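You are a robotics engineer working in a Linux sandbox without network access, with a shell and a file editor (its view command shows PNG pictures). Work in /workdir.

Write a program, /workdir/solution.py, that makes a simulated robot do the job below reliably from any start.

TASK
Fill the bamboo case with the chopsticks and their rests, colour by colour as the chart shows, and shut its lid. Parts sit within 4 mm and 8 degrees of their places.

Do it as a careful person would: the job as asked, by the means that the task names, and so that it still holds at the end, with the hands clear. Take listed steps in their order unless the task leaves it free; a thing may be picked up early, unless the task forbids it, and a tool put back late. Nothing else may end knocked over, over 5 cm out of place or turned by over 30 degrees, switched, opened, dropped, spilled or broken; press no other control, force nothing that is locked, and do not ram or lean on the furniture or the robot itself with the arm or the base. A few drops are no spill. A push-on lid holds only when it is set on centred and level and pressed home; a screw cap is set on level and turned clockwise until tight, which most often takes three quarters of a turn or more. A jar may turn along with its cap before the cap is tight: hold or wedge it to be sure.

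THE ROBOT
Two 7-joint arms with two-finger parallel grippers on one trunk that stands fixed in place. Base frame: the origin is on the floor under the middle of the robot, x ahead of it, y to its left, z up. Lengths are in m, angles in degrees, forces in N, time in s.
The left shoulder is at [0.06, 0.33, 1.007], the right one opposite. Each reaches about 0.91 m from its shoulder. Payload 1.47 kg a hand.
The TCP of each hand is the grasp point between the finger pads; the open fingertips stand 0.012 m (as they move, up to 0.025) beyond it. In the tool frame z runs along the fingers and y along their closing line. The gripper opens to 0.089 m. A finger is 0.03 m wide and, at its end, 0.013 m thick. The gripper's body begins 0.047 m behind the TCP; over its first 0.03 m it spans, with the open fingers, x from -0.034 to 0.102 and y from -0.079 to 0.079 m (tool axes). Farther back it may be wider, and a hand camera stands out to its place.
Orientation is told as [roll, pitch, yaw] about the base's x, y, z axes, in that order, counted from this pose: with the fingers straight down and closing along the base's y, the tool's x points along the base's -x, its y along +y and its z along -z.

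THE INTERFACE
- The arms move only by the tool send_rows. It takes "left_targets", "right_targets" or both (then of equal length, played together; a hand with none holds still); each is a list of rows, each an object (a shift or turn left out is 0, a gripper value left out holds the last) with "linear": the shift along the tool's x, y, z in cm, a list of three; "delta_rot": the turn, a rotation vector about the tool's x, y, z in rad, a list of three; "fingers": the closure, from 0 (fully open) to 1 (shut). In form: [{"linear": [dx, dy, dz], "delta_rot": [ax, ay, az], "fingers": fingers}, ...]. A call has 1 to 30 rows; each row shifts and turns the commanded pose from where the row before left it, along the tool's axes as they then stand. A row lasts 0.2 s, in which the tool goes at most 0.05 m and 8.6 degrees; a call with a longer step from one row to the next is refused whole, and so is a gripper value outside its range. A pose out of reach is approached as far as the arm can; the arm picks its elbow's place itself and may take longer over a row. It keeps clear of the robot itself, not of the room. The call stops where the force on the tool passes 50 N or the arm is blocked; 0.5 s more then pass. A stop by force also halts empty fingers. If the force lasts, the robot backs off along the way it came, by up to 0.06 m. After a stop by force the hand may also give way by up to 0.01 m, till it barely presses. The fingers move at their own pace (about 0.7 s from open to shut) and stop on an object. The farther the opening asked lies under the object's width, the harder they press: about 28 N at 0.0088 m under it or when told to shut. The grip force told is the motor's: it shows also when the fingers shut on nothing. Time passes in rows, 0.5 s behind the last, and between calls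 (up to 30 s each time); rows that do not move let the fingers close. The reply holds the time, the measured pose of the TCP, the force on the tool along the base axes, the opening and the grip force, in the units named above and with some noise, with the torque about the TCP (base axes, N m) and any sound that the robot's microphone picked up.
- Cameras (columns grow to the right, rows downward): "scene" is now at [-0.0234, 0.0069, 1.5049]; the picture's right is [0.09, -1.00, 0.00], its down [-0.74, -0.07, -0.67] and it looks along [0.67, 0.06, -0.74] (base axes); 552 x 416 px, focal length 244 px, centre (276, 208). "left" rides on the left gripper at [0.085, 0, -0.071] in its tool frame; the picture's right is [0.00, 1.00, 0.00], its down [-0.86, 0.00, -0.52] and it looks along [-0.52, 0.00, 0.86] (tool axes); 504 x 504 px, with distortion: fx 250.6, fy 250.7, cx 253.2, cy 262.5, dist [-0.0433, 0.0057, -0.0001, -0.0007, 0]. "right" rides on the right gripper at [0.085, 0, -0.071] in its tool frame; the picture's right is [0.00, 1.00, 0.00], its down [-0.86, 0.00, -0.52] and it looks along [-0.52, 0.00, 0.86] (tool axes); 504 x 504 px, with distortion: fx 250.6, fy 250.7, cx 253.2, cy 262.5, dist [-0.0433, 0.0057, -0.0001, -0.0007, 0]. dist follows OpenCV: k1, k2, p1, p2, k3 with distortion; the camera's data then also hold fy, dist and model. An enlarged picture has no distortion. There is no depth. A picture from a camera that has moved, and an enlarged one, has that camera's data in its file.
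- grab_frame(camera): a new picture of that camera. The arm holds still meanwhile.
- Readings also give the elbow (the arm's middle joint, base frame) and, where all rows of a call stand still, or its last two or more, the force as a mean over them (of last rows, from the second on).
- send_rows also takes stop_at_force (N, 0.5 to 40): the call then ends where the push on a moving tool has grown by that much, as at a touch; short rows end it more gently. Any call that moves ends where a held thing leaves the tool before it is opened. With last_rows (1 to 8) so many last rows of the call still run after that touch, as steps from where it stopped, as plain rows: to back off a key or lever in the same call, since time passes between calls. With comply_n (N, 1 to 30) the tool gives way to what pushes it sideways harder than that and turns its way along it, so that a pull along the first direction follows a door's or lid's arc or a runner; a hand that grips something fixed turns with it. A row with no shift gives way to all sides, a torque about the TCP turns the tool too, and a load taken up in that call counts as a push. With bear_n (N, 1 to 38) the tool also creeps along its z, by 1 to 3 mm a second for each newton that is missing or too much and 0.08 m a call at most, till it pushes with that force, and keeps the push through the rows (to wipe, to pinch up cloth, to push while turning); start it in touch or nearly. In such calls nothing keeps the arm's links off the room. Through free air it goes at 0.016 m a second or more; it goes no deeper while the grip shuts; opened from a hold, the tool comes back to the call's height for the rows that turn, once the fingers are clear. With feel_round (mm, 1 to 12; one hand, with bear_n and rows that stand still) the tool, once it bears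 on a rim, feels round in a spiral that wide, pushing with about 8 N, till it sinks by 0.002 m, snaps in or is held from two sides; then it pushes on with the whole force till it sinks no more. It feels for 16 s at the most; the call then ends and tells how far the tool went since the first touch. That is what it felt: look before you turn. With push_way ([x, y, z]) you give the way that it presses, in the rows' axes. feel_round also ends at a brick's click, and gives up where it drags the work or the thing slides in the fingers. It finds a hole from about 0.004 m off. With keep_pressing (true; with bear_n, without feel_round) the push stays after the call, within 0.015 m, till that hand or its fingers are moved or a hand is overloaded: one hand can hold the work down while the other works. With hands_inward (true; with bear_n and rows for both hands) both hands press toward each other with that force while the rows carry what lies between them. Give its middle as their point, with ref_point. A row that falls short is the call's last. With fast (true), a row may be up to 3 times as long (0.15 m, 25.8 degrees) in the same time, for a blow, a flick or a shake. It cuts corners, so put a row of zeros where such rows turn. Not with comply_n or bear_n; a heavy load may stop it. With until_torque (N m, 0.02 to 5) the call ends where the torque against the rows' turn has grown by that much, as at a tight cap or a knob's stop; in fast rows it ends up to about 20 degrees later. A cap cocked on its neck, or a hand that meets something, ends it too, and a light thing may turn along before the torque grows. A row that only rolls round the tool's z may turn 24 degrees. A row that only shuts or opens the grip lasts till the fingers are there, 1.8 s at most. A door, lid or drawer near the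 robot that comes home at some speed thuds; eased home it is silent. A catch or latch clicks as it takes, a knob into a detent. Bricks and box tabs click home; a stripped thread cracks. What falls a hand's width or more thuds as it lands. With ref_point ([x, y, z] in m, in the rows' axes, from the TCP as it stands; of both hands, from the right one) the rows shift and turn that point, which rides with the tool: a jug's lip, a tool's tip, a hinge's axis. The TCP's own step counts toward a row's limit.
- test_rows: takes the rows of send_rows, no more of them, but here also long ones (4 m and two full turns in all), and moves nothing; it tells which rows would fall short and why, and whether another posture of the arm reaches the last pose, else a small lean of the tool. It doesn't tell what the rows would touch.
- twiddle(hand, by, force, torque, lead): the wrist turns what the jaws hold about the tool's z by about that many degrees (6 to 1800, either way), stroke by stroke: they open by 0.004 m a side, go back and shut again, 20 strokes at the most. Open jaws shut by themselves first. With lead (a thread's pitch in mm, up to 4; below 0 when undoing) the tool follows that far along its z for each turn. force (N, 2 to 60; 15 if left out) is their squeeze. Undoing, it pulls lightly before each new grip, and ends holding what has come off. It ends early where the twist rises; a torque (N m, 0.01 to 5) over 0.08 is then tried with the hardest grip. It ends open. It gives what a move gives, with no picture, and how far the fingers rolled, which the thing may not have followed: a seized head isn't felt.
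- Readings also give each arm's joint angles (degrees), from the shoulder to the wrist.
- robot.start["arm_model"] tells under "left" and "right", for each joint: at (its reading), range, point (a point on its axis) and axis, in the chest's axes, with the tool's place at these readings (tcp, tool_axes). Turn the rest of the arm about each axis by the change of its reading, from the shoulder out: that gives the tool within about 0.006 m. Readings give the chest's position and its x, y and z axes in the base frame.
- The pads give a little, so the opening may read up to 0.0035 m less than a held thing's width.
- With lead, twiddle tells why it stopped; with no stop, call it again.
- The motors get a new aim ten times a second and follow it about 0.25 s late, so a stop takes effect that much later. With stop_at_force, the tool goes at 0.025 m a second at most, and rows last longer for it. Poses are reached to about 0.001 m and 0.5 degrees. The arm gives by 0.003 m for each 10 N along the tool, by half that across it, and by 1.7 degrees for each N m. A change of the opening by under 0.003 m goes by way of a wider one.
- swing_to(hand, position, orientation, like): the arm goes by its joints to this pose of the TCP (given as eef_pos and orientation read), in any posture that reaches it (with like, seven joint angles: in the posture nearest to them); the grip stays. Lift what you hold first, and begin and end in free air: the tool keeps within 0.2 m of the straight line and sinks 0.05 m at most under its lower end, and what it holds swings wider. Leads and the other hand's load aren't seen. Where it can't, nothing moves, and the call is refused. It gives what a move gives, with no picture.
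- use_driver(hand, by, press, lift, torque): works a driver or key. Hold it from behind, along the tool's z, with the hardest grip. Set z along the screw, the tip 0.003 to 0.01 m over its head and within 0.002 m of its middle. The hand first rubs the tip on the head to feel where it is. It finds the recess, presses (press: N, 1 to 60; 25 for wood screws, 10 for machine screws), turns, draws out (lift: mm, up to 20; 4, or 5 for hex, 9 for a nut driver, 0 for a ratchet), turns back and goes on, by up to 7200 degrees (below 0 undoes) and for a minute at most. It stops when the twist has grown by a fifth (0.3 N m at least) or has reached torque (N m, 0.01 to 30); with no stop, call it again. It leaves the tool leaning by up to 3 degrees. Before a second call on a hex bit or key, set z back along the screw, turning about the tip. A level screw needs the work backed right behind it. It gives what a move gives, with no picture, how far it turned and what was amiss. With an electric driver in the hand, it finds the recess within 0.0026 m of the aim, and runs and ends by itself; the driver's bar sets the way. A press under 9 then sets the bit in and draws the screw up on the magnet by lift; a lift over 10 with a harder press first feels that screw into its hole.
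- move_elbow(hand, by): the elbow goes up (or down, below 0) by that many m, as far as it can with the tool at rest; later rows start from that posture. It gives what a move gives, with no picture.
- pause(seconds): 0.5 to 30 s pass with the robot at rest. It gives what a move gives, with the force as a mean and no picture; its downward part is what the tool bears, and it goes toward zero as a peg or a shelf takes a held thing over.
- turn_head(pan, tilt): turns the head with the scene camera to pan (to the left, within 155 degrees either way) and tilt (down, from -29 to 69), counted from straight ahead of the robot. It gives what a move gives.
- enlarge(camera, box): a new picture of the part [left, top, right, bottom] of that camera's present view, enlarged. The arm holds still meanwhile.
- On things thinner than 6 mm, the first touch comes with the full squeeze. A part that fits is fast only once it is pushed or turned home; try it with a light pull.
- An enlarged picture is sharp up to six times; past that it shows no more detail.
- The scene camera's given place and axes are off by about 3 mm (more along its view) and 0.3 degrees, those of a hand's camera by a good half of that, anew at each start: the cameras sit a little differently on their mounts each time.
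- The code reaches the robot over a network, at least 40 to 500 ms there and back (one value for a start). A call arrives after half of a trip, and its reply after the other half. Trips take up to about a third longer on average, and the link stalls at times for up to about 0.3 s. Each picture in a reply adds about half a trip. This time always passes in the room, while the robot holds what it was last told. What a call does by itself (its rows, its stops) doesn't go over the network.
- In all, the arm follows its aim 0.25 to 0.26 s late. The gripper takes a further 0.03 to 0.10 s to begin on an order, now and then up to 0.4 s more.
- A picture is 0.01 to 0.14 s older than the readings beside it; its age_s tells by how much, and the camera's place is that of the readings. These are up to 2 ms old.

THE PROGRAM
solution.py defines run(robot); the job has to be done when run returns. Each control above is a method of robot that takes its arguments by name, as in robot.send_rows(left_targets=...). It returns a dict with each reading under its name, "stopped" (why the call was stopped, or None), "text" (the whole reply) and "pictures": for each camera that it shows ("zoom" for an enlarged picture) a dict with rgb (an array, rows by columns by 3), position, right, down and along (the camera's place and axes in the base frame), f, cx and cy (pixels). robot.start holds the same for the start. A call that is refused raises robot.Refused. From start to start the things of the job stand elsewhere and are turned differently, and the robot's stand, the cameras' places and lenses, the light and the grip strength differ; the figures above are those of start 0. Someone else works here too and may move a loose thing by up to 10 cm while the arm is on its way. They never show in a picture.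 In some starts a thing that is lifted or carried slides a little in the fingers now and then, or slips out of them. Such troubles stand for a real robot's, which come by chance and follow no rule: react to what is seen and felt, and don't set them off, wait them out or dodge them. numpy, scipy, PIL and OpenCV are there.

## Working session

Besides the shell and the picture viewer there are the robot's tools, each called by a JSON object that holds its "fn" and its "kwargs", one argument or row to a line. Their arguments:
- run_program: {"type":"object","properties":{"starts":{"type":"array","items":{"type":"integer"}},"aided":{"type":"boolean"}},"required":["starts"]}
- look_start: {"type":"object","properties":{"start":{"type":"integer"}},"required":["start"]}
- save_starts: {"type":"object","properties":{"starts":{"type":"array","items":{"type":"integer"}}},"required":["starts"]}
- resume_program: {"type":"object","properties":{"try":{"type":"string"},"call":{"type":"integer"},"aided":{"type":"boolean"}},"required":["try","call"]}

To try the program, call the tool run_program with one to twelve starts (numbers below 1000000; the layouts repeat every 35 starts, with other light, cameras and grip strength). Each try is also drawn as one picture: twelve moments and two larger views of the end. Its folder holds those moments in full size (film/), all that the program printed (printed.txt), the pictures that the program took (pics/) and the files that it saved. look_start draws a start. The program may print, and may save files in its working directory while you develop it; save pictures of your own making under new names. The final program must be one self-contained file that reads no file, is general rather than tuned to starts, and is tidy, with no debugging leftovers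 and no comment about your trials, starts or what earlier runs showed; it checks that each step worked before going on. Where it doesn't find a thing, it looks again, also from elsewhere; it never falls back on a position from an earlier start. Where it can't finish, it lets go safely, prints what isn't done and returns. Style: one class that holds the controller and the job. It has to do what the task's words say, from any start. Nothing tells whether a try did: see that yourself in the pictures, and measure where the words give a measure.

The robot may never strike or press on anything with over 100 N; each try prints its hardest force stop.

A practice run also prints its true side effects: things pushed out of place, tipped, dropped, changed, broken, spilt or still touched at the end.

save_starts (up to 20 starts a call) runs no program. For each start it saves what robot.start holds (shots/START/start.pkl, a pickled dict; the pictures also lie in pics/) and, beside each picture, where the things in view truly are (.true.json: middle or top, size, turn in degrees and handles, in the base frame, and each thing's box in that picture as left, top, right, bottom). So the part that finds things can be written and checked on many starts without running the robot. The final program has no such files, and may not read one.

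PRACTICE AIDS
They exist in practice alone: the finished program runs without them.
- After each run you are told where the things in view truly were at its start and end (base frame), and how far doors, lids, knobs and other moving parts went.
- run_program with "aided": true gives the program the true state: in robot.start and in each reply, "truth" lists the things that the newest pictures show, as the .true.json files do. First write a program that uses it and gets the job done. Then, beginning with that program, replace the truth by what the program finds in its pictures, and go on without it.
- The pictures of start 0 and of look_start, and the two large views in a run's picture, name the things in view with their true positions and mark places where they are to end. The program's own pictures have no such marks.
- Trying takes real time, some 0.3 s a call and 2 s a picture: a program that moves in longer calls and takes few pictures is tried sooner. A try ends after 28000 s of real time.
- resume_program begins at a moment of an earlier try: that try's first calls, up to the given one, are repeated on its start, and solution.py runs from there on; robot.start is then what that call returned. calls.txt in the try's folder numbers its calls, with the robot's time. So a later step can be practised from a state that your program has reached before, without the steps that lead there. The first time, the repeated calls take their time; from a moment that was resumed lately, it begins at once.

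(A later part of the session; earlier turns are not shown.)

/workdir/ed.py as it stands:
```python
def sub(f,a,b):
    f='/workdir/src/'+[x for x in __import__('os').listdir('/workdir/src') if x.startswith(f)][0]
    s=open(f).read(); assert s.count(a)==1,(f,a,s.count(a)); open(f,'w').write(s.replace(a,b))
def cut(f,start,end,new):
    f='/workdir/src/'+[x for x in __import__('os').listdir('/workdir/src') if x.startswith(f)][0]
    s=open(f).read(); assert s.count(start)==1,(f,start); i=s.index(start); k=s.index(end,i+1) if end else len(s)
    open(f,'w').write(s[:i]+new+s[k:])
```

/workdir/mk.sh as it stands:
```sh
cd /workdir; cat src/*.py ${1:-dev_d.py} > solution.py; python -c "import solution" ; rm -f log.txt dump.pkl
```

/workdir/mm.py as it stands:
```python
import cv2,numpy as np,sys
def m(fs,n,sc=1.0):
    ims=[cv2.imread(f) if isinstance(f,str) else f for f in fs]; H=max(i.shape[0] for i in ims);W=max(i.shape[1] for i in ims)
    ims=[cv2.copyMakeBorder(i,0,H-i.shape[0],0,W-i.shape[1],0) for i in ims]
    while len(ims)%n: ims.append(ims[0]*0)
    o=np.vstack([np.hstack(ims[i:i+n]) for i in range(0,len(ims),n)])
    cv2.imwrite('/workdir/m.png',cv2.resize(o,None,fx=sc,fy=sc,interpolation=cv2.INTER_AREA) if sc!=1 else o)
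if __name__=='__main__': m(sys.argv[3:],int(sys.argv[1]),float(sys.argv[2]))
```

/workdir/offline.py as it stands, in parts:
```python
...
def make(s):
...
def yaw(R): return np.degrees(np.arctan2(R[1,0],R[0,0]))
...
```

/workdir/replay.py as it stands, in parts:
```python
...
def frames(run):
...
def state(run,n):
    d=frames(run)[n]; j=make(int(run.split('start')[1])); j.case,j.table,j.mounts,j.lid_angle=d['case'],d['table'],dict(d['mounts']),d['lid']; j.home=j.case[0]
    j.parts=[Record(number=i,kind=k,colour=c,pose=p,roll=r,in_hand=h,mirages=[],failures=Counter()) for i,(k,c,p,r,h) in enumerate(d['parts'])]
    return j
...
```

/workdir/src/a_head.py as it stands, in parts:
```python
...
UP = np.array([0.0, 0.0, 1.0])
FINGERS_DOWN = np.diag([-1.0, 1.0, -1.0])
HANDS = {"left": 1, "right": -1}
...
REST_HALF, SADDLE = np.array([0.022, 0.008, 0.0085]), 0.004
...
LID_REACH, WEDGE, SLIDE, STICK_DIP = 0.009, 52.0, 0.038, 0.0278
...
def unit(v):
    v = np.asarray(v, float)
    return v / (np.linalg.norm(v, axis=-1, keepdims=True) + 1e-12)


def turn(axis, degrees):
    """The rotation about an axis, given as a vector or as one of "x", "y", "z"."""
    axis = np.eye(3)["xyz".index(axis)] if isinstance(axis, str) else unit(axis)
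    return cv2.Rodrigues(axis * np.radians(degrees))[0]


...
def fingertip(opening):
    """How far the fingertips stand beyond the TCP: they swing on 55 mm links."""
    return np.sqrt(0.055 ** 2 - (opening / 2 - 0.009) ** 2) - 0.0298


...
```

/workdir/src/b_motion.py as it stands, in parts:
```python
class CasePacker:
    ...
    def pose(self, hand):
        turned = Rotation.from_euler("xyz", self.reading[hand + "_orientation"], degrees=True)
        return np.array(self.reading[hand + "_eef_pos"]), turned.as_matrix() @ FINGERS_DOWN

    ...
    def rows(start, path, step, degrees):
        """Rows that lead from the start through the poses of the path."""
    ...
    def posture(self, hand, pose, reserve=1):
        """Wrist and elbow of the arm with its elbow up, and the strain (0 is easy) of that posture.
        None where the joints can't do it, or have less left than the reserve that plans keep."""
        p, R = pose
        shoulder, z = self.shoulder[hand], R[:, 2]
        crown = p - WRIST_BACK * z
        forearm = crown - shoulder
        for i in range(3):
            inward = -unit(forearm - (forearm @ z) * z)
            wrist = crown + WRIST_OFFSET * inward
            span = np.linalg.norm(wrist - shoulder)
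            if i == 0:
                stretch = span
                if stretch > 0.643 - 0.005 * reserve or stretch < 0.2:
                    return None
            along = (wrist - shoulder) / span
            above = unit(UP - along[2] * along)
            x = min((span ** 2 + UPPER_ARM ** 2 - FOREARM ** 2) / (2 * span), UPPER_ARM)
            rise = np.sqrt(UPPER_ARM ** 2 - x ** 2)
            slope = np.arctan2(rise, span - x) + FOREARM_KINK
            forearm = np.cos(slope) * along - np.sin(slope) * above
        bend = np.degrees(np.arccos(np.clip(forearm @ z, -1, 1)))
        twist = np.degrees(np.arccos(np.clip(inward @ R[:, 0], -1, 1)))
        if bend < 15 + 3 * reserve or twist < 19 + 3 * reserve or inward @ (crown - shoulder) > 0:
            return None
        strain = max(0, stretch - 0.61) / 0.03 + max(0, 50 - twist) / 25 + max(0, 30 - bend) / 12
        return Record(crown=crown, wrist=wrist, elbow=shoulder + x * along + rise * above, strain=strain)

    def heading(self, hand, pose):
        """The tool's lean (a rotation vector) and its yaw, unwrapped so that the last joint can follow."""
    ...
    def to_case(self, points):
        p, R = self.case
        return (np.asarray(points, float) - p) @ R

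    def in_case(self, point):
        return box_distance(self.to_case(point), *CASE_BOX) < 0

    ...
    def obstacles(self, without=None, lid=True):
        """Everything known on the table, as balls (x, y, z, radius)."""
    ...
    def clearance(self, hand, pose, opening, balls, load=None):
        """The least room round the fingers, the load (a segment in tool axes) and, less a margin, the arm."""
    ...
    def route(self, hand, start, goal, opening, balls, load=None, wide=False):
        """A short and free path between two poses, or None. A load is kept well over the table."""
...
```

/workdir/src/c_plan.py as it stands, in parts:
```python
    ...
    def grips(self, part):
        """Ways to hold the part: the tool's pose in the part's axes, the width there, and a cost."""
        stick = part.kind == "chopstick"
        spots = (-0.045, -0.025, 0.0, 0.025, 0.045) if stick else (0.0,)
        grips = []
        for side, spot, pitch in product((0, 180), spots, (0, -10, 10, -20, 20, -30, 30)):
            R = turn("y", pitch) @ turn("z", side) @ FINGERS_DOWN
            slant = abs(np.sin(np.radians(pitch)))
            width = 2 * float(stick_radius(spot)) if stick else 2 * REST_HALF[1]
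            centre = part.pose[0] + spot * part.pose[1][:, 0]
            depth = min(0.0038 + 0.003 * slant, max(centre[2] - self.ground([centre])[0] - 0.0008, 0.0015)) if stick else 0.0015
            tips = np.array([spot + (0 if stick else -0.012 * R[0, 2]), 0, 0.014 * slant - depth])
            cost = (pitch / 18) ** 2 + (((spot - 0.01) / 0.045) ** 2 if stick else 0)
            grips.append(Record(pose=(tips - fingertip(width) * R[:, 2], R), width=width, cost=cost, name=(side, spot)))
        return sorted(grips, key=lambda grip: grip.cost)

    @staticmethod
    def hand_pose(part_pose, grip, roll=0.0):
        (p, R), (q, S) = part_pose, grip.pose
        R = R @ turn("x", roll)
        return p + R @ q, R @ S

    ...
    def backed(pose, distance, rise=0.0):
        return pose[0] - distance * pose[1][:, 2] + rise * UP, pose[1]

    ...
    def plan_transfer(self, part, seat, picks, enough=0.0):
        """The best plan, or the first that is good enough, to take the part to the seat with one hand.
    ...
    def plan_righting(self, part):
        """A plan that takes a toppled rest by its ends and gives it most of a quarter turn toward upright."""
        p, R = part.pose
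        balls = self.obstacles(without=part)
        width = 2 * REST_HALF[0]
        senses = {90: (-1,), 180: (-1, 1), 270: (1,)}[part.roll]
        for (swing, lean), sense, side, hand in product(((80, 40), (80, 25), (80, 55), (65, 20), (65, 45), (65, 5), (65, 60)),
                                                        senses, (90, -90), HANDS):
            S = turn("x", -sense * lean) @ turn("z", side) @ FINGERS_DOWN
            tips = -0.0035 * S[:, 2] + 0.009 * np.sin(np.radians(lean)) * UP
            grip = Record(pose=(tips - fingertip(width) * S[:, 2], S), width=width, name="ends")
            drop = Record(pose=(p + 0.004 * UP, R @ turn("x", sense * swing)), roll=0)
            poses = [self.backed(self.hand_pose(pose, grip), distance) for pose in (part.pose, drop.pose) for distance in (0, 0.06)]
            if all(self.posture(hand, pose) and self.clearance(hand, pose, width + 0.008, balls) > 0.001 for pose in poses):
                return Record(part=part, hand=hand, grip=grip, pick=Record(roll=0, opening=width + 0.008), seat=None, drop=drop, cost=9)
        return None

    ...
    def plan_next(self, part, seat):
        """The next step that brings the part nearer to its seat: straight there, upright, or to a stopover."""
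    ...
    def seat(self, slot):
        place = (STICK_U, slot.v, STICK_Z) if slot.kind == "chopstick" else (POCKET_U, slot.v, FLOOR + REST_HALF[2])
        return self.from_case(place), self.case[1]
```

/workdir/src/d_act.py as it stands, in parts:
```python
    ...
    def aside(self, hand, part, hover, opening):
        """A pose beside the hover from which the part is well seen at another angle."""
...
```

```bash
cd /workdir && sleep 240; cat o1.txt o2.txt | tail -n +11 | grep -v "^[0-9] \|^1[0-9] "; cat > t8.py <<'E'
from offline import *
j=make(5); print(j.case[0],yaw(j.case[1]))
for p in j.parts: print(p.colour,p.kind,p.pose[0],j.to_case(p.pose[0])[:2],'%.0f'%yaw(p.pose[1]))
part=[p for p in j.parts if (p.colour,p.kind)==('blue','rest')][0]; slot=j.slots[11]
h=j.case
for way in (0,0,0),(0,-1,0),(1,-1,0),(-1,-1,0),(1,0,0),(-1,0,0),(0,1,0):
    j.case=(h[0]+SLIDE*h[1]@unit(way),h[1]); picks={}; pl=j.plan_transfer(part,j.seat(slot),picks); print(way,pl and (pl.hand,pl.cost),[(k%2,round(v.cost,1)) for k,v in picks.items() if v])
E
python t8.py
```

```text
20 43s l1 r3 l7 l1 r3 l0 l1 r3 l0 l1 r3 r0 l1 r3 r0
22 33s l2 l3 l7 l1 l4 l0 l1 l4 l0 l1 r3 l0 l1 l3 l0
24 28s r2 l3 l7 l1 l4 l0 l1 l4 l0 l1 l4 l0 l1 l3 l0
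26 25s r3 l3 l7 r2 l3 l0 r2 l3 l0 l2 r4 SLIDE[4. 0.] r1 r5 l3 r0
28 41s l2 r3 l7 l1 r3 l0 l1 r3 l0 l1 r3 l0 l1 l3 l0
30 42s l1 r3 l7 l1 r3 l0 l1 r3 l0 l1 r3 l0 l2 l3 l0
32 39s l2 r3 l7 r1 l4 l0 l1 r3 l0 l1 r3 l0 l1 l3 l0
21 25s r1 l3 l7 r1 l3 l0 r1 l3 l0 l1 r3 l0 l1 r3 l0
23 34s l1 r3 l7 r1 l3 l0 r1 l3 l0 l1 r3 l0 r1 l3 l0
25 24s l2 l3 l7 r2 l4 l0 r1 l4 l0 l1 l4 l0 l2 l3 l0
27 22s r3 l3 l7 r2 l3 l0 r1 l3 l0 r1 l4 l0 l2 l3 l0
29 29s r2 l3 l7 l1 l4 l0 l1 l4 l0 l1 l4 l0 l1 l3 l0
31 31s l2 r3 l7 r1 l4 l0 l1 r3 l0 l1 r3 l0 l1 r3 l0
33 24s r2 l3 l7 r1 l3 l0 r1 l3 l1 r1 l4 l0 l2 l3 l0
[0.66 0.27 0.74] -9.0
red rest [0.53 0.1  0.75] [-0.11 -0.19] 129
red chopstick [0.7  0.53 0.76] [-0.    0.27] 0
red chopstick [ 0.7  -0.04  0.76] [ 0.09 -0.29] 180
yellow rest [0.54 0.6  0.75] [-0.18  0.31] -136
yellow chopstick [0.7  0.48 0.76] [0.01 0.21] 0
yellow chopstick [ 0.7  -0.09  0.76] [ 0.1  -0.35] 180
green rest [0.55 0.01 0.75] [-0.07 -0.27] -126
green chopstick [0.7  0.56 0.76] [-0.01  0.3 ] 0
green chopstick [ 0.7  -0.06  0.76] [ 0.09 -0.32] 180
blue rest [0.53 0.45 0.75] [-0.16  0.16] 26
blue chopstick [0.7  0.45 0.76] [0.01 0.19] 0
blue chopstick [ 0.7  -0.01  0.76] [ 0.08 -0.26] 180
black rest [0.5  0.02 0.75] [-0.12 -0.27] -76
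black chopstick [0.7  0.51 0.76] [0.   0.24] 0
black chopstick [0.7  0.02 0.76] [ 0.08 -0.24] 180
(0, 0, 0) None []
(0, -1, 0) None []
(1, -1, 0) None []
(-1, -1, 0) None []
(1, 0, 0) None []
(-1, 0, 0) None []
(0, 1, 0) None []
```

View /workdir/shots/5/pics/000_scene.png

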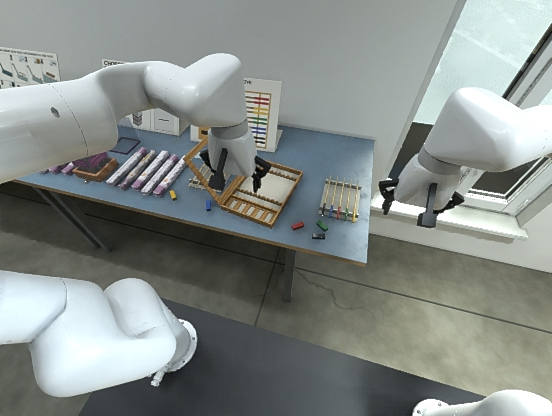

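```bash
cd /workdir && python - <<'E'
from ed import *
sub('c','''        return sorted(grips, key=lambda grip: grip.cost)
''','''        if not stick:
            grips += [self.end_grip(side, lean) for side, lean in product((90, -90), (0, -15, 15, -30, 30, -45, 45))]
        return sorted(grips, key=lambda grip: grip.cost)

    @staticmethod
    def end_grip(side, lean):
        """A grip on a rest's two ends. It serves on the open table alone."""
        R, width = turn("x", lean) @ turn("z", side) @ FINGERS_DOWN, 2 * REST_HALF[0]
        tips = (0.0145 * abs(np.sin(np.radians(lean))) - 0.006) * UP
        return Record(pose=(tips - fingertip(width) * R[:, 2], R), width=width, cost=4 + (lean / 30) ** 2, name="ends")
''')
cut('c','''        width = 2 * REST_HALF[0]
        senses''','''        return None

    def stopovers''','''        senses = {90: (-1,), 180: (-1, 1), 270: (1,)}[part.roll]
        for (swing, lean), sense, side, hand in product(((80, 40), (80, 25), (80, 55), (65, 20), (65, 45), (65, 5), (65, 60)),
                                                        senses, (90, -90), HANDS):
            grip, drop = self.end_grip(side, -sense * lean), Record(pose=(p + 0.004 * UP, R @ turn("x", sense * swing)), roll=0)
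            pick = Record(roll=0, opening=grip.width + 0.008)
            poses = [self.backed(self.hand_pose(pose, grip), distance) for pose in (part.pose, drop.pose) for distance in (0, 0.06)]
            if all(self.posture(hand, pose) and self.clearance(hand, pose, pick.opening, balls) > 0.001 for pose in poses):
                return Record(part=part, hand=hand, grip=grip, pick=pick, seat=None, drop=drop, cost=9)
''')
E
python t8.py | tail -7; grep -h "^34 " o1.txt; (python -u t_plan.py 5 19 > o1.txt 2>&1 &) ; python -u t_plan.py 0 26; sleep 45; cat o1.txt
```

```text
(0, 0, 0) None []
(0, -1, 0) None [(0, 0.0)]
(1, -1, 0) None [(0, 0.0), (0, np.float64(0.4))]
(-1, -1, 0) None []
(1, 0, 0) None [(0, 0.0), (0, 0.0), (0, np.float64(0.4))]
(-1, 0, 0) None []
(0, 1, 0) None []
34 55s l5 l3 l7 l5 l6 l1 via[ 0.03 -0.07]r5 l1 l3 l0 l3 SLIDE[ 0. -4.] l7 l1 l3 l3 l0
0 18s r2 l3 l7 r1 l3 l0 l1 r3 via[ 0.1  -0.15]r0 l0 r1 l3 l0 r2 l4 l0
26 27s r3 l3 l7 r2 l3 l0 r2 l3 l0 l2 r4 via[-0.11 -0.22]l7 l0 r4 l3 r0
5 46s l3 l3 l7 l4 l5 l0 l2 l3 l0 l2 SLIDE[ 0. -4.] l4 via[-0.11 -0.15]l5 l0 l2 l3 l0
```

```bash
cd /workdir && cat o1.txt; sh mk.sh; cat st.py
```

```text
5 46s l3 l3 l7 l4 l5 l0 l2 l3 l0 l2 SLIDE[ 0. -4.] l4 via[-0.11 -0.15]l5 l0 l2 l3 l0
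import re,sys,glob,numpy as np
np.set_printoptions(suppress=True,precision=1,linewidth=200)
def vs(l): return [np.array([float(x) for x in m.replace(',',' ').split()]) for m in re.findall(r'\[([-\d., e+]+)\]',l)]
H=[];S=[]
for f in sorted(glob.glob(f'runs/{sys.argv[1]}_start*/log.txt')):
    L=[l for l in open(f)]; s=f.split('start')[1].split('/')[0]; cur=None
    for i,l in enumerate(L):
        if re.match(r'(red|yellow|green|blue|black) ',l): cur=l.split()[:4]; first=True
        if l.startswith('    hold') and 'TRUE' in l and first:
            v=vs(l); H.append((s,cur,l.split()[1:3],v[0],v[1],v[2],l.split('yaw')[1].split()[0],v[3],L[i-1].strip())); first=False
        if l.startswith('    seat'):
            n=[x for x in L[i+1:i+3] if x.startswith('    examine')]
            if n and 'TRUE' in n[0]: S.append((s,cur,l.split()[1],l.split()[3],*vs(l),vs(n[0])[-1],vs(n[0])[-2],L[i-2].strip()))
for kind in ('chopstick','rest'):
    T=np.array([h[5] for h in H if h[1][1]==kind]); F=np.array([h[3] for h in H if h[1][1]==kind])
    print(kind,len(T),'true-exp mean',T.mean(0),'sd',T.std(0),' fit mean',F.mean(0),'sd',F.std(0))
for h in H:
    if abs(h[5]).max()>2.2 or abs(float(h[6]))>1.5: print(*h)
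print('seat')
for s in S:
    hi=s[7][1]>(0.7645 if s[1][1]=='chopstick' else 0.7635)
    if hi or abs(s[5]).max()>2.0 or abs(s[6][1])>1: print('HIGH' if hi else '    ',*s)
print(len(S))
```

{"fn": "run_program", "kwargs": {
  "starts": [1055,1069,1058,1076,1050,1056,1051,1068],
  "aided": true
}}

```text
start 1055: the program ran to its end; ended at 611 s after 299 calls; force stops 0; side effects: stick blue a on the floor; picture: runs/019_start1055/film.png
truly, at the start (base frame, m): bamboo case middle [0.66, 0.266, 0.753], turned -9.0 degrees; red chopstick rest middle [0.525, 0.097, 0.748], turned 129.0 degrees; red chopstick middle [0.7, 0.533, 0.758], turned 0.0 degrees; red chopstick middle [0.7, -0.035, 0.758], turned 180.0 degrees; yellow chopstick rest middle [0.536, 0.604, 0.748], turned -136.0 degrees; yellow chopstick middle [0.7, 0.477, 0.758], turned 0.0 degrees; yellow chopstick middle [0.7, -0.091, 0.758], turned 180.0 degrees; green chopstick rest middle [0.549, 0.013, 0.748], turned -126.0 degrees; green chopstick middle [0.7, 0.561, 0.758], turned 0.0 degrees; green chopstick middle [0.7, -0.063, 0.758], turned 180.0 degrees; blue chopstick rest middle [0.525, 0.447, 0.748], turned 26.0 degrees; blue chopstick middle [0.7, 0.449, 0.758], turned 0.0 degrees; blue chopstick middle [0.7, -0.007, 0.758], turned 180.0 degrees; black chopstick rest middle [0.501, 0.019, 0.748], turned -76.0 degrees; black chopstick middle [0.7, 0.505, 0.758], turned 0.0 degrees; black chopstick middle [0.7, 0.021, 0.758], turned 180.0 degrees
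truly, at the end (base frame, m): bamboo case middle [0.698, 0.167, 0.766], turned -17.0 degrees; red chopstick rest middle [0.608, 0.274, 0.757], turned 163.0 degrees; red chopstick middle [0.749, 0.223, 0.762], turned -17.0 degrees; red chopstick middle [0.755, 0.238, 0.76], turned -17.0 degrees; yellow chopstick rest middle [0.596, 0.238, 0.761], turned 163.0 degrees; yellow chopstick middle [0.743, 0.201, 0.765], turned -16.0 degrees; yellow chopstick middle [0.737, 0.187, 0.766], turned -17.0 degrees; green chopstick rest middle [0.587, 0.201, 0.765], turned 163.0 degrees; green chopstick middle [0.727, 0.151, 0.771], turned -17.0 degrees; green chopstick middle [0.731, 0.165, 0.769], turned -17.0 degrees; blue chopstick rest middle [0.525, 0.447, 0.748], turned 26.0 degrees; blue chopstick middle [0.315, 0.559, 0.003], turned 0.0 degrees; blue chopstick middle [0.72, 0.13, 0.773], turned -17.0 degrees; black chopstick rest middle [0.501, 0.019, 0.748], turned -76.0 degrees; black chopstick middle [0.7, 0.505, 0.758], turned 0.0 degrees; black chopstick middle [0.7, 0.021, 0.758], turned 180.0 degrees
Not done: the case can't be found. 10 of 15 parts are packed and the lid isn't shut.

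start 1069: the program ran to its end; ended at 803 s after 433 calls; force stops 0; side effects: none; picture: runs/019_start1069/film.png
truly, at the start (base frame, m): bamboo case middle [0.545, 0.247, 0.753], turned -171.0 degrees; red chopstick rest middle [0.397, 0.007, 0.748], turned -30.0 degrees; red chopstick middle [0.6, 0.533, 0.758], turned 0.0 degrees; red chopstick middle [0.6, -0.035, 0.758], turned 180.0 degrees; yellow chopstick rest middle [0.428, 0.598, 0.748], turned -91.0 degrees; yellow chopstick middle [0.6, 0.477, 0.758], turned 0.0 degrees; yellow chopstick middle [0.6, -0.091, 0.758], turned 180.0 degrees; green chopstick rest middle [0.415, -0.106, 0.748], turned -161.0 degrees; green chopstick middle [0.6, 0.561, 0.758], turned 0.0 degrees; green chopstick middle [0.6, -0.063, 0.758], turned 180.0 degrees; blue chopstick rest middle [0.424, 0.507, 0.748], turned -127.0 degrees; blue chopstick middle [0.6, 0.449, 0.758], turned 0.0 degrees; blue chopstick middle [0.6, -0.007, 0.758], turned 180.0 degrees; black chopstick rest middle [0.407, -0.04, 0.748], turned -12.0 degrees; black chopstick middle [0.6, 0.505, 0.758], turned 0.0 degrees; black chopstick middle [0.6, 0.021, 0.758], turned 180.0 degrees
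truly, at the end (base frame, m): bamboo case middle [0.544, 0.249, 0.753], turned -171.0 degrees; red chopstick rest middle [0.67, 0.193, 0.753], turned -171.0 degrees; red chopstick middle [0.523, 0.161, 0.758], turned -171.0 degrees; red chopstick middle [0.521, 0.177, 0.758], turned -171.0 degrees; yellow chopstick rest middle [0.666, 0.231, 0.753], turned 9.0 degrees; yellow chopstick middle [0.517, 0.199, 0.758], turned -171.0 degrees; yellow chopstick middle [0.515, 0.215, 0.758], turned -171.0 degrees; green chopstick rest middle [0.658, 0.269, 0.753], turned 9.0 degrees; green chopstick middle [0.511, 0.236, 0.758], turned -171.0 degrees; green chopstick middle [0.509, 0.251, 0.758], turned -171.0 degrees; blue chopstick rest middle [0.652, 0.306, 0.753], turned -171.0 degrees; blue chopstick middle [0.505, 0.274, 0.758], turned -171.0 degrees; blue chopstick middle [0.503, 0.289, 0.758], turned -171.0 degrees; black chopstick rest middle [0.407, -0.04, 0.748], turned -12.0 degrees; black chopstick middle [0.5, 0.312, 0.758], turned -171.0 degrees; black chopstick middle [0.498, 0.327, 0.758], turned -171.0 degrees
Not done: not in its place: black rest. 14 of 15 parts are packed and the lid isn't shut.

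start 1058: the program ran to its end; ended at 1116 s after 497 calls; force stops 0; side effects: none; picture: runs/019_start1058/film.png
truly, at the start (base frame, m): bamboo case middle [0.72, 0.149, 0.753], turned -19.0 degrees; red chopstick rest middle [0.595, -0.116, 0.748], turned 127.0 degrees; red chopstick middle [0.75, 0.433, 0.758], turned 0.0 degrees; red chopstick middle [0.75, -0.135, 0.758], turned 180.0 degrees; yellow chopstick rest middle [0.596, 0.509, 0.748], turned -34.0 degrees; yellow chopstick middle [0.75, -0.191, 0.758], turned 180.0 degrees; green chopstick rest middle [0.601, -0.188, 0.748], turned 55.0 degrees; green chopstick middle [0.75, 0.461, 0.758], turned 0.0 degrees; green chopstick middle [0.75, -0.163, 0.758], turned 180.0 degrees; blue chopstick rest middle [0.569, 0.359, 0.748], turned -100.0 degrees; blue chopstick middle [0.75, 0.349, 0.758], turned 0.0 degrees; blue chopstick middle [0.75, -0.107, 0.758], turned 180.0 degrees; black chopstick rest middle [0.533, -0.167, 0.748], turned 162.0 degrees; black chopstick middle [0.75, 0.405, 0.758], turned 0.0 degrees; black chopstick middle [0.75, -0.079, 0.758], turned 180.0 degrees
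truly, at the end (base frame, m): bamboo case middle [0.708, 0.119, 0.753], turned -19.0 degrees; red chopstick rest middle [0.622, 0.23, 0.753], turned 161.0 degrees; red chopstick middle [0.762, 0.172, 0.758], turned -19.0 degrees; red chopstick middle [0.768, 0.188, 0.758], turned -19.0 degrees; yellow chopstick rest middle [0.61, 0.193, 0.753], turned -19.0 degrees; yellow chopstick middle [0.749, 0.136, 0.758], turned -19.0 degrees; yellow chopstick middle [0.754, 0.151, 0.758], turned -19.0 degrees; green chopstick rest middle [0.597, 0.157, 0.753], turned 162.0 degrees; green chopstick middle [0.738, 0.1, 0.758], turned -19.0 degrees; green chopstick middle [0.743, 0.115, 0.758], turned -19.0 degrees; blue chopstick rest middle [0.585, 0.12, 0.753], turned 162.0 degrees; blue chopstick middle [0.725, 0.065, 0.758], turned -19.0 degrees; blue chopstick middle [0.731, 0.08, 0.758], turned -19.0 degrees; black chopstick rest middle [0.533, -0.167, 0.748], turned 162.0 degrees; black chopstick middle [0.717, 0.043, 0.758], turned -19.0 degrees; black chopstick middle [0.712, 0.028, 0.758], turned -19.0 degrees
Not done: not in its place: black rest. 14 of 15 parts are packed and the lid isn't shut.

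start 1076: the program ran to its end; ended at 1083 s after 514 calls; force stops 0; side effects: none; picture: runs/019_start1076/film.png
truly, at the start (base frame, m): bamboo case middle [0.67, 0.05, 0.753], turned -13.0 degrees; red chopstick rest middle [0.514, -0.139, 0.748], turned 126.0 degrees; red chopstick middle [0.7, 0.383, 0.758], turned 0.0 degrees; red chopstick middle [0.7, -0.185, 0.758], turned 180.0 degrees; yellow chopstick rest middle [0.54, 0.409, 0.748], turned 159.0 degrees; yellow chopstick middle [0.7, 0.327, 0.758], turned 0.0 degrees; yellow chopstick middle [0.7, -0.241, 0.758], turned 180.0 degrees; green chopstick rest middle [0.459, -0.158, 0.748], turned -103.0 degrees; green chopstick middle [0.7, 0.411, 0.758], turned 0.0 degrees; green chopstick middle [0.7, -0.213, 0.758], turned 180.0 degrees; blue chopstick rest middle [0.537, 0.234, 0.748], turned -126.0 degrees; blue chopstick middle [0.7, 0.299, 0.758], turned 0.0 degrees; blue chopstick middle [0.7, -0.157, 0.758], turned 180.0 degrees; black chopstick rest middle [0.504, -0.228, 0.748], turned 12.0 degrees; black chopstick middle [0.7, 0.355, 0.758], turned 0.0 degrees; black chopstick middle [0.7, -0.129, 0.758], turned 180.0 degrees
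truly, at the end (base frame, m): bamboo case middle [0.701, 0.044, 0.753], turned -12.0 degrees; red chopstick rest middle [0.602, 0.143, 0.753], turned 168.0 degrees; red chopstick middle [0.748, 0.104, 0.758], turned -12.0 degrees; red chopstick middle [0.749, 0.119, 0.758], turned -12.0 degrees; yellow chopstick rest middle [0.594, 0.105, 0.753], turned 168.0 degrees; yellow chopstick middle [0.74, 0.066, 0.758], turned -12.0 degrees; yellow chopstick middle [0.742, 0.083, 0.758], turned -12.0 degrees; green chopstick rest middle [0.586, 0.069, 0.753], turned 168.0 degrees; green chopstick middle [0.731, 0.03, 0.758], turned -12.0 degrees; green chopstick middle [0.734, 0.045, 0.758], turned -12.0 degrees; blue chopstick rest middle [0.578, 0.032, 0.753], turned 168.0 degrees; blue chopstick middle [0.727, 0.007, 0.758], turned -12.0 degrees; blue chopstick middle [0.722, -0.007, 0.758], turned -12.0 degrees; black chopstick rest middle [0.571, -0.006, 0.753], turned -12.0 degrees; black chopstick middle [0.72, -0.029, 0.758], turned -12.0 degrees; black chopstick middle [0.715, -0.045, 0.758], turned -12.0 degrees
Done: the case is packed and its lid is shut.

start 1050: the program ran to its end; ended at 862 s after 453 calls; force stops 0; side effects: none; picture: runs/019_start1050/film.png
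truly, at the start (base frame, m): bamboo case middle [0.703, 0.061, 0.753], turned -87.0 degrees; red chopstick rest middle [0.557, -0.047, 0.748], turned -106.0 degrees; red chopstick middle [0.75, 0.383, 0.758], turned 0.0 degrees; red chopstick middle [0.75, -0.185, 0.758], turned -180.0 degrees; yellow chopstick rest middle [0.555, 0.436, 0.748], turned -54.0 degrees; yellow chopstick middle [0.75, 0.327, 0.758], turned 0.0 degrees; yellow chopstick middle [0.75, -0.241, 0.758], turned -180.0 degrees; green chopstick rest middle [0.593, -0.236, 0.748], turned 13.0 degrees; green chopstick middle [0.75, 0.411, 0.758], turned 0.0 degrees; green chopstick middle [0.75, -0.213, 0.758], turned -180.0 degrees; blue chopstick rest middle [0.57, 0.343, 0.748], turned 65.0 degrees; blue chopstick middle [0.75, 0.299, 0.758], turned 0.0 degrees; blue chopstick middle [0.75, -0.157, 0.758], turned -180.0 degrees; black chopstick rest middle [0.538, -0.153, 0.748], turned 107.0 degrees; black chopstick middle [0.75, 0.355, 0.758], turned 0.0 degrees; black chopstick middle [0.75, -0.129, 0.758], turned -180.0 degrees
truly, at the end (base frame, m): bamboo case middle [0.7, 0.061, 0.753], turned -87.0 degrees; red chopstick rest middle [0.77, 0.182, 0.753], turned 94.0 degrees; red chopstick middle [0.77, 0.031, 0.758], turned -87.0 degrees; red chopstick middle [0.785, 0.033, 0.758], turned -87.0 degrees; yellow chopstick rest middle [0.732, 0.178, 0.753], turned -87.0 degrees; yellow chopstick middle [0.732, 0.029, 0.758], turned -87.0 degrees; yellow chopstick middle [0.748, 0.03, 0.758], turned -87.0 degrees; green chopstick rest middle [0.693, 0.179, 0.753], turned -87.0 degrees; green chopstick middle [0.709, 0.027, 0.758], turned -87.0 degrees; green chopstick middle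 [0.694, 0.029, 0.758], turned -87.0 degrees; blue chopstick rest middle [0.657, 0.177, 0.753], turned -87.0 degrees; blue chopstick middle [0.656, 0.026, 0.758], turned -87.0 degrees; blue chopstick middle [0.671, 0.026, 0.758], turned -87.0 degrees; black chopstick rest middle [0.538, -0.153, 0.748], turned 107.0 degrees; black chopstick middle [0.633, 0.024, 0.758], turned -88.0 degrees; black chopstick middle [0.617, 0.024, 0.758], turned -87.0 degrees
Not done: not in its place: green chopstick, black rest. 13 of 15 parts are packed and the lid isn't shut.

start 1056: the program ran to its end; ended at 854 s after 465 calls; force stops 0; side effects: none; picture: runs/019_start1056/film.png
truly, at the start (base frame, m): bamboo case middle [0.707, 0.041, 0.753], turned -91.0 degrees; red chopstick rest middle [0.556, -0.147, 0.748], turned -179.0 degrees; red chopstick middle [0.75, 0.333, 0.758], turned 0.0 degrees; red chopstick middle [0.75, -0.235, 0.758], turned -180.0 degrees; yellow chopstick rest middle [0.543, 0.381, 0.748], turned 124.0 degrees; yellow chopstick middle [0.75, 0.277, 0.758], turned 0.0 degrees; yellow chopstick middle [0.75, -0.291, 0.758], turned -180.0 degrees; green chopstick rest middle [0.544, -0.282, 0.748], turned 29.0 degrees; green chopstick middle [0.75, 0.361, 0.758], turned 0.0 degrees; green chopstick middle [0.75, -0.263, 0.758], turned -180.0 degrees; blue chopstick rest middle [0.528, 0.188, 0.748], turned -95.0 degrees; blue chopstick middle [0.75, 0.249, 0.758], turned 0.0 degrees; blue chopstick middle [0.75, -0.207, 0.758], turned -180.0 degrees; black chopstick rest middle [0.582, -0.215, 0.748], turned -16.0 degrees; black chopstick middle [0.75, 0.305, 0.758], turned 0.0 degrees; black chopstick middle [0.75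, -0.179, 0.758], turned -180.0 degrees
truly, at the end (base frame, m): bamboo case middle [0.707, 0.041, 0.753], turned -91.0 degrees; red chopstick rest middle [0.785, 0.156, 0.753], turned 92.0 degrees; red chopstick middle [0.791, 0.005, 0.758], turned -91.0 degrees; red chopstick middle [0.774, 0.007, 0.758], turned -91.0 degrees; yellow chopstick rest middle [0.746, 0.156, 0.753], turned -90.0 degrees; yellow chopstick middle [0.753, 0.006, 0.758], turned -91.0 degrees; yellow chopstick middle [0.736, 0.009, 0.758], turned -91.0 degrees; green chopstick rest middle [0.708, 0.157, 0.753], turned -91.0 degrees; green chopstick middle [0.715, 0.007, 0.758], turned -91.0 degrees; green chopstick middle [0.699, 0.008, 0.758], turned -91.0 degrees; blue chopstick rest middle [0.67, 0.16, 0.753], turned -91.0 degrees; blue chopstick middle [0.676, 0.007, 0.758], turned -91.0 degrees; blue chopstick middle [0.66, 0.01, 0.758], turned -91.0 degrees; black chopstick rest middle [0.632, 0.16, 0.753], turned 89.0 degrees; black chopstick middle [0.638, 0.008, 0.758], turned -91.0 degrees; black chopstick middle [0.622, 0.008, 0.758], turned -91.0 degrees
Not done: not in its place: red chopstick. 14 of 15 parts are packed and the lid isn't shut.

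start 1051: the program ran to its end; ended at 2951 s after 769 calls; force stops 2, the hardest at 78 N; side effects: none; picture: runs/019_start1051/film.png
truly, at the start (base frame, m): bamboo case middle [0.638, 0.108, 0.753], turned -97.0 degrees; red chopstick rest middle [0.498, -0.097, 0.748], turned -32.0 degrees; red chopstick middle [0.7, 0.383, 0.758], turned 0.0 degrees; red chopstick middle [0.7, -0.185, 0.758], turned 180.0 degrees; yellow chopstick rest middle [0.565, 0.453, 0.748], turned 9.0 degrees; yellow chopstick middle [0.7, 0.327, 0.758], turned 0.0 degrees; yellow chopstick middle [0.7, -0.241, 0.758], turned 180.0 degrees; green chopstick rest middle [0.535, -0.227, 0.748], turned 25.0 degrees; green chopstick middle [0.7, 0.411, 0.758], turned 0.0 degrees; green chopstick middle [0.7, -0.213, 0.758], turned 180.0 degrees; blue chopstick rest middle [0.504, 0.368, 0.748], turned -52.0 degrees; blue chopstick middle [0.7, 0.299, 0.758], turned 0.0 degrees; blue chopstick middle [0.7, -0.157, 0.758], turned 180.0 degrees; black chopstick rest middle [0.548, -0.133, 0.748], turned -88.0 degrees; black chopstick middle [0.7, 0.355, 0.758], turned 0.0 degrees; black chopstick middle [0.7, -0.129, 0.758], turned 180.0 degrees
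truly, at the end (base frame, m): bamboo case middle [0.649, 0.126, 0.753], turned -88.0 degrees; red chopstick rest middle [0.595, 0.002, 0.753], turned 5.0 degrees; red chopstick middle [0.718, 0.097, 0.758], turned -88.0 degrees; red chopstick middle [0.734, 0.098, 0.758], turned -88.0 degrees; yellow chopstick rest middle [0.565, 0.453, 0.748], turned 9.0 degrees; yellow chopstick middle [0.696, 0.096, 0.758], turned -88.0 degrees; yellow chopstick middle [0.765, -0.049, 0.743], turned -148.0 degrees; green chopstick rest middle [0.535, -0.227, 0.748], turned 25.0 degrees; green chopstick middle [0.7, 0.411, 0.758], turned 0.0 degrees; green chopstick middle [0.701, -0.221, 0.762], turned 174.0 degrees; blue chopstick rest middle [0.504, 0.368, 0.748], turned -52.0 degrees; blue chopstick middle [0.7, 0.299, 0.758], turned 0.0 degrees; blue chopstick middle [0.7, -0.157, 0.758], turned 180.0 degrees; black chopstick rest middle [0.548, -0.133, 0.748], turned -88.0 degrees; black chopstick middle [0.7, 0.355, 0.758], turned 0.0 degrees; black chopstick middle [0.7, -0.129, 0.758], turned 180.0 degrees
Not done: not in its place: red chopstick, red chopstick, red rest, yellow chopstick, yellow chopstick, yellow rest, green chopstick, green chopstick, green rest, blue chopstick, blue chopstick, blue rest, black chopstick, black chopstick, black rest. 0 of 15 parts are packed and the lid isn't shut.

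start 1068: the program ran to its end; ended at 868 s after 429 calls; force stops 0; side effects: none; picture: runs/019_start1068/film.png
truly, at the start (base frame, m): bamboo case middle [0.522, 0.051, 0.753], turned -92.0 degrees; red chopstick rest middle [0.511, -0.193, 0.748], turned 89.0 degrees; red chopstick middle [0.65, 0.333, 0.758], turned 0.0 degrees; red chopstick middle [0.65, -0.235, 0.758], turned 180.0 degrees; yellow chopstick rest middle [0.437, 0.418, 0.748], turned -107.0 degrees; yellow chopstick middle [0.65, 0.277, 0.758], turned 0.0 degrees; yellow chopstick middle [0.65, -0.291, 0.758], turned 180.0 degrees; green chopstick rest middle [0.469, -0.297, 0.748], turned 115.0 degrees; green chopstick middle [0.65, 0.361, 0.758], turned 0.0 degrees; green chopstick middle [0.65, -0.263, 0.758], turned 180.0 degrees; blue chopstick rest middle [0.49, 0.302, 0.748], turned -102.0 degrees; blue chopstick middle [0.65, 0.249, 0.758], turned 0.0 degrees; blue chopstick middle [0.65, -0.207, 0.758], turned 180.0 degrees; black chopstick rest middle [0.433, -0.206, 0.748], turned -135.0 degrees; black chopstick middle [0.65, 0.305, 0.758], turned 0.0 degrees; black chopstick middle [0.65, -0.179, 0.758], turned 180.0 degrees
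truly, at the end (base frame, m): bamboo case middle [0.52, 0.052, 0.753], turned -92.0 degrees; red chopstick rest middle [0.601, 0.166, 0.753], turned 89.0 degrees; red chopstick middle [0.603, 0.015, 0.758], turned -92.0 degrees; red chopstick middle [0.587, 0.017, 0.758], turned -92.0 degrees; yellow chopstick rest middle [0.561, 0.169, 0.753], turned -92.0 degrees; yellow chopstick middle [0.565, 0.016, 0.758], turned -92.0 degrees; yellow chopstick middle [0.55, 0.018, 0.758], turned -92.0 degrees; green chopstick rest middle [0.523, 0.168, 0.753], turned 88.0 degrees; green chopstick middle [0.526, 0.017, 0.758], turned -92.0 degrees; green chopstick middle [0.512, 0.02, 0.758], turned -92.0 degrees; blue chopstick rest middle [0.485, 0.171, 0.753], turned 88.0 degrees; blue chopstick middle [0.489, 0.019, 0.758], turned -92.0 degrees; blue chopstick middle [0.474, 0.021, 0.758], turned -92.0 degrees; black chopstick rest middle [0.448, 0.171, 0.753], turned 89.0 degrees; black chopstick middle [0.436, 0.023, 0.758], turned -92.0 degrees; black chopstick middle [0.451, 0.022, 0.758], turned -92.0 degrees
Done: the case is packed and its lid is shut.
```

```bash
cd /workdir; for s in 1055 1069 1058 1076 1050 1056 1051 1068; do tail -1 runs/019_start$s/log.txt; done; grep -v "^      " runs/019_start1055/log.txt | tail -42 | cut -c1-210
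```

```text
END 1006
END 1179
END 1425
END 1518
END 1132
END 1189
END 5705
END 1209
    case [ 0.  -0.1  0. ] 0.05 1.00
    examine green rest 0.97 0.94 0 [-0.7  0.6 -0.3] [0.  0.  0.4] TRUE-est [-0.3 -0.2 -0.5] yaw -0.5 tilt 0 z [0.745, 0.762]
  SEATED
blue chopstick -0.030 left cost 1.6 (180, 0.0) pitch -10 rolls 0 0 direct clock 450.2 798 droop 0.009
    examine blue chopstick 0.98 0.97 0 [-0.  -0.9  1.5] [-0.   0.5 -0. ] TRUE-est [ 0.1 -0.5 -0.3] yaw 0.1 tilt 0 z [0.754, 0.761]
    creep [-0.2 -0.8 -0.5] [-0.7, 0.1, 0.2] False
    gripped 0.0059 of 0.0060 [1.5, 0.8, 0.1]
    lifted 0.0059 [-0.3, 0.3, -0.3]
    case [0.2 0.2 0. ] 0.02 0.96
    creep [-0.3 -0.3  0.3] [0.0, -0.2, -0.6] False
    lowered [-0.1  0.2 -0.5] [0.3, -0.3, 1.7] False
    case [0.1 0.2 0. ] 0.02 0.96
    examine blue chopstick 0.78 0.83 0 [ 0.5 -1.   1.5] [ 0.   0.4 -0. ] TRUE-est [-0.2  1.3 -1.3] yaw 0.1 tilt 0 z [0.754, 0.761]
  SEATED
  ROOM [-0.00631491 -0.03748535 -0.        ]
    creep [-0.5 -0.4  0.2] [-0.4, 0.4, 0.1] False
    slid [ -5.6 -35.5  -0.1] [1.6, 2.6, 0.5]
    REGAIN CASE
    parked left [32.2, -46.6, -50.8, 124.7, -34.0, 89.2, -7.7] 0.066
    swung [-68.2, -26.6, 22.6, 127.2, 9.9, 77.8, -49.7] 0.006 None
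    case [ 0.1 -0.4 -0. ] 0.22 0.93
    lid 120.75 0.85 shut 0.10
    case [-0.1  0.1  0. ] 0.02 0.96
    lid 120.0 0.78 shut 0.16
blue chopstick -0.046 left cost 4.2 (180, 0.025) pitch 0 rolls -20 21 direct clock 528.7 896 droop 0.026
    MOVE FAILED left stopped in row 23 (left hand): the held thing left the tool; the commanded pose is now the measured one [ 4.2 37.1 -0.7] 17.8 [-172.2, -66.4, 127.2, 54.2, 50.5, 78.4, -34.2] [0.2, 0.5, -0.1
blue chopstick -0.046 left cost 5.5 (180, 0.0) pitch 0 rolls -20 21 direct clock 543.9 918 droop 0.034
    parked left [-121.3, -56.0, 52.0, 124.5, 41.0, 95.7, -80.7] 0.096
    swung [-69.9, -26.8, 23.6, 126.9, 10.6, 78.2, -50.7] 0.011 None
    examine blue chopstick 0.94 0.94 0 [0.5 0.  0.5] [ 0.   0.1 -0. ] TRUE-est [-0.3  0.6 -0.5] yaw 0.3 tilt 0 z [0.754, 0.761]
    creep [0.5 0.1 0.1] [-0.1, -0.5, -0.6] False
    gripped 0.0064 of 0.0060 [-0.5, 0.0, -0.6]
    lifted 0.0064 [0.5, 0.2, -0.4]
    case [-0.4  0.1 -0. ] 0.00 0.07
    REGAIN CASE
    parked left [-37.8, -24.8, -2.6, 127.6, -0.9, 77.0, -40.1] -0.001
    case [-1.6  1.6  0. ] 0.43 0.14
    case [-0.8  1.6  0. ] 0.76 0.14
    case [-1.  -1.1  0. ] 1.61 0.11
NOT DONE the case can't be found
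    parked left [-36.9, -24.7, -2.8, 127.8, -1.2, 76.8, -39.3] -0.001
END 1006
```

View /workdir/runs/019_start1055/film.png

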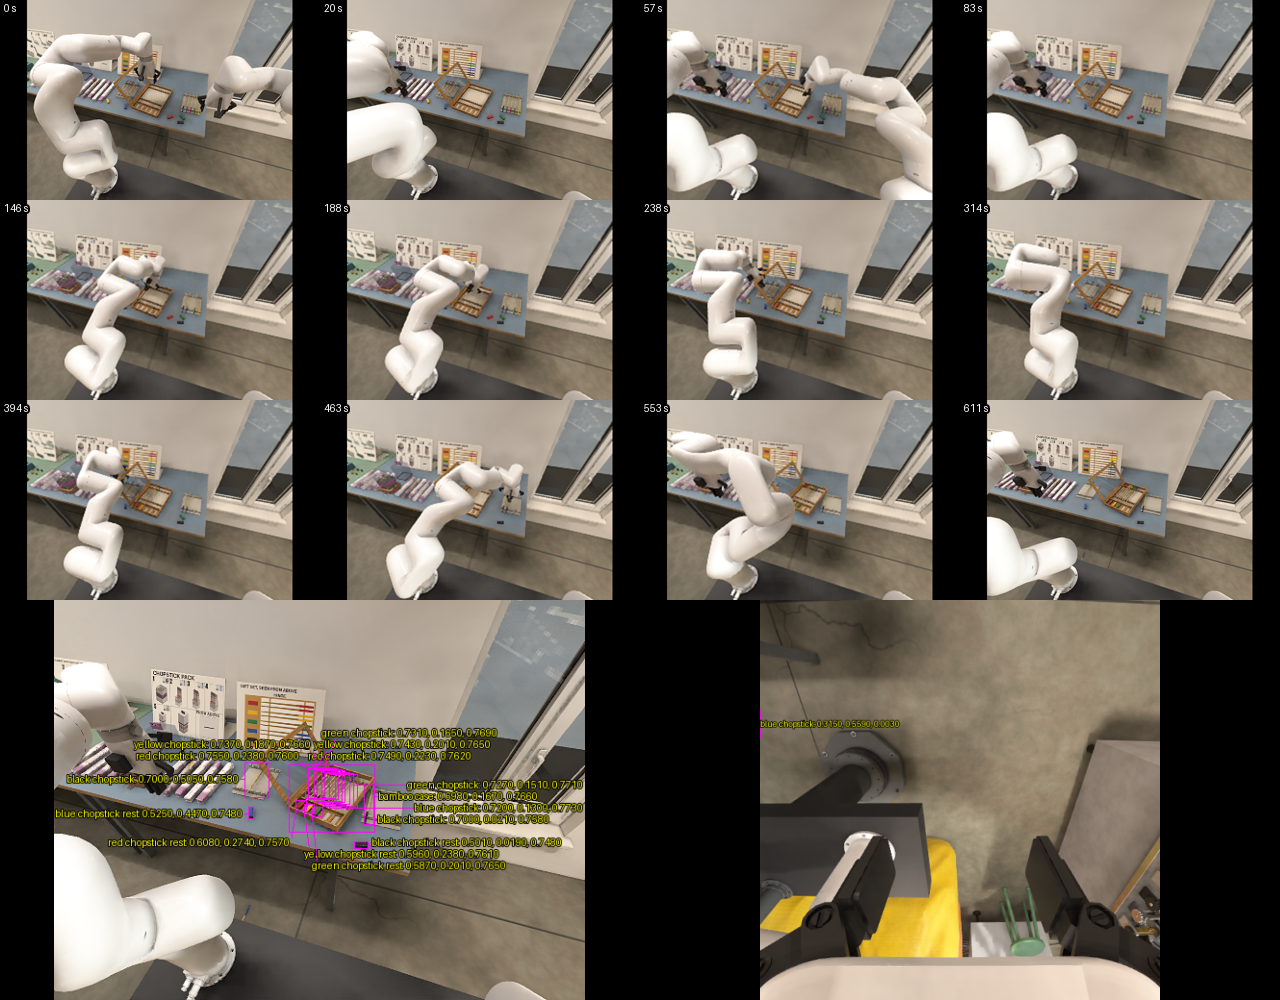

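```bash
cd /workdir && cat > tr.py <<'E'
# tr.py run start name lo hi : true pose of a thing by frame, when it changes
from replay import *
run=f'{sys.argv[1]}_start{sys.argv[2]}'; last={}
for d in frames(run):
    for t in d['things']:
        if sys.argv[3] in t['name'] and 'yaw' in t:
            key=t['name']; seen=last.setdefault(key,[])
            if not any(np.linalg.norm(np.array(t['centre'])-c)<0.0025 and abs(t['yaw']-y)<2 for c,y in seen):
                seen.append((np.array(t['centre']),t['yaw'])); print(d['n'],d['camera'],key,t['centre'],t['yaw'],t['tilt'])
E
python tr.py 019 1055 'bamboo case'; grep -n "#\|MOVE\|slid\|^blue" runs/019_start1055/log.txt | tail -16 | cut -c1-250; tail -42 runs/019_start1055/calls.txt | head -30 | cut -c1-200
```

```text
0 left bamboo case [0.66, 0.266, 0.753] -9.0 0
62 left bamboo case [0.654, 0.23, 0.753] -9.0 0
64 left bamboo case [0.698, 0.167, 0.766] -17.0 7
250:      #56
254:blue chopstick -0.030 left cost 1.6 (180, 0.0) pitch -10 rolls 0 0 direct clock 450.2 798 droop 0.009
255:      #57
256:      #58
261:      #59
265:      #60
266:      #61
272:    slid [ -5.6 -35.5  -0.1] [1.6, 2.6, 0.5]
278:      #62
279:      #63
282:blue chopstick -0.046 left cost 4.2 (180, 0.025) pitch 0 rolls -20 21 direct clock 528.7 896 droop 0.026
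283:    MOVE FAILED left stopped in row 23 (left hand): the held thing left the tool; the commanded pose is now the measured one [ 4.2 37.1 -0.7] 17.8 [-172.2, -66.4, 127.2, 54.2, 50.5, 78.4, -34.2] [0.2, 0.5, -0.1]
284:blue chopstick -0.046 left cost 5.5 (180, 0.0) pitch 0 rolls -20 21 direct clock 543.9 918 droop 0.034
287:      #64
288:      #65
293:      #66
258 519.9 s enlarge
259 520.3 s enlarge
260 520.7 s enlarge
261 521.0 s enlarge
262 526.9 s send_rows
263 527.1 s grab_frame
264 528.7 s send_rows
265 528.9 s grab_frame
266 543.9 s send_rows
267 552.6 s send_rows
268 554.6 s swing_to
269 558.7 s send_rows
270 558.9 s grab_frame
271 560.6 s send_rows
272 560.8 s grab_frame
273 562.3 s send_rows
274 563.6 s send_rows
275 565.5 s send_rows
276 566.8 s send_rows
277 569.3 s send_rows
278 575.2 s send_rows
279 575.4 s grab_frame
280 580.7 s send_rows
281 580.9 s grab_frame
282 581.2 s enlarge
283 581.6 s enlarge
284 582.0 s enlarge
285 582.3 s enlarge
286 584.6 s grab_frame
287 585.0 s enlarge
```

```bash
cd /workdir && cat > t9.py <<'E'
from replay import *
run='019_start1055'; j=state(run,63); hand='left'; start,op=frames(run)[63]['hand']
M=j.robot.start['arm_model']['left']; print({k:M[k] for k in ('at','range','point','axis')})
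for s in j.slots:
    for p in j.parts:
        if p.pose and p.kind==s.kind and np.linalg.norm(p.pose[0]-j.seat(s)[0])<0.002: s.part=p
part=[p for p in j.parts if (p.colour,p.kind)==('blue','chopstick') and not j.in_case(p.pose[0])][0]
plan=j.plan_next(part,j.seat(j.slots[10])); print(plan.grip.name,plan.pick)
hover=j.backed(j.hand_pose(part.pose,plan.grip,plan.pick.roll),0.05); a=j.aside(hand,part,hover,plan.pick.opening)
balls=j.obstacles(); r=j.route(hand,start,a,op,balls); print(len(j.rows(start,r,0.04,8)))
for p in [start]+r:
    arm=j.posture(hand,p,0); print(p[0],'%.0f'%j.heading(hand,p)[1],np.degrees(j.heading(hand,p)[0]).round(),'room %.0f'%(1000*j.clearance(hand,p,op,balls)),arm and (arm.elbow,'%.2f'%arm.strain))
E
python t9.py
```

```text
{'at': [35.9, -26.99, -16.67, 127.76, -7.63, 78.35, -157.49], 'range': [[-175.0, 175.0], [-116.0, 118.0], [-175.0, 175.0], [-3.0, 181.0], [-175.0, 175.0], [-95.0, 178.0], [-175.0, 175.0]], 'point': [[0.06, 0.33, 0.0], [0.06, 0.33, 0.0], [-0.0477, 0.408, 0.2611], [-0.0026, 0.3939, 0.2839], [0.3256, 0.269, 0.29], [0.3256, 0.269, 0.29], [0.3958, 0.2399, 0.193]], 'axis': [[0.0, 0.0, -1.0], [0.5864, 0.81, 0.0], [0.3676, -0.2661, -0.8911], [0.3548, 0.9258, -0.1302], [-0.9047, 0.3751, 0.202], [0.383, 0.9238, 0.0], [0.0001, 0.0, 1.0]]}
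(180, 0.025) namespace(roll=-20, opening=0.016566666666666667, cost=np.float64(2.120740622410503))Traceback (most recent call last):
  File "/workdir/t9.py", line 10, in <module>
    balls=j.obstacles(); r=j.route(hand,start,a,op,balls); print(len(j.rows(start,r,0.04,8)))
                           ~~~~~~~^^^^^^^^^^^^^^^^^^^^^^^
  File "<string>", line 374, in route
  File "<string>", line 368, in room
  File "<string>", line 329, in clearance
TypeError: cannot unpack non-iterable NoneType object
```

```bash
cd /workdir && sed -i 's/a=j.aside(hand,part,hover,plan.pick.opening)/a=j.aside(hand,part,hover,plan.pick.opening) or hover/; s/^M=.*//' t9.py && python t9.py | cut -c1-150
```

```text
(180, 0.025) namespace(roll=-20, opening=0.016566666666666667, cost=np.float64(2.120740622410503))Traceback (most recent call last):
  File "/workdir/t9.py", line 10, in <module>
    balls=j.obstacles(); r=j.route(hand,start,a,op,balls); print(len(j.rows(start,r,0.04,8)))
                                                                     ~~~~~~^^^^^^^^^^^^^^^^
  File "<string>", line 163, in rows
TypeError: 'NoneType' object is not iterable
```

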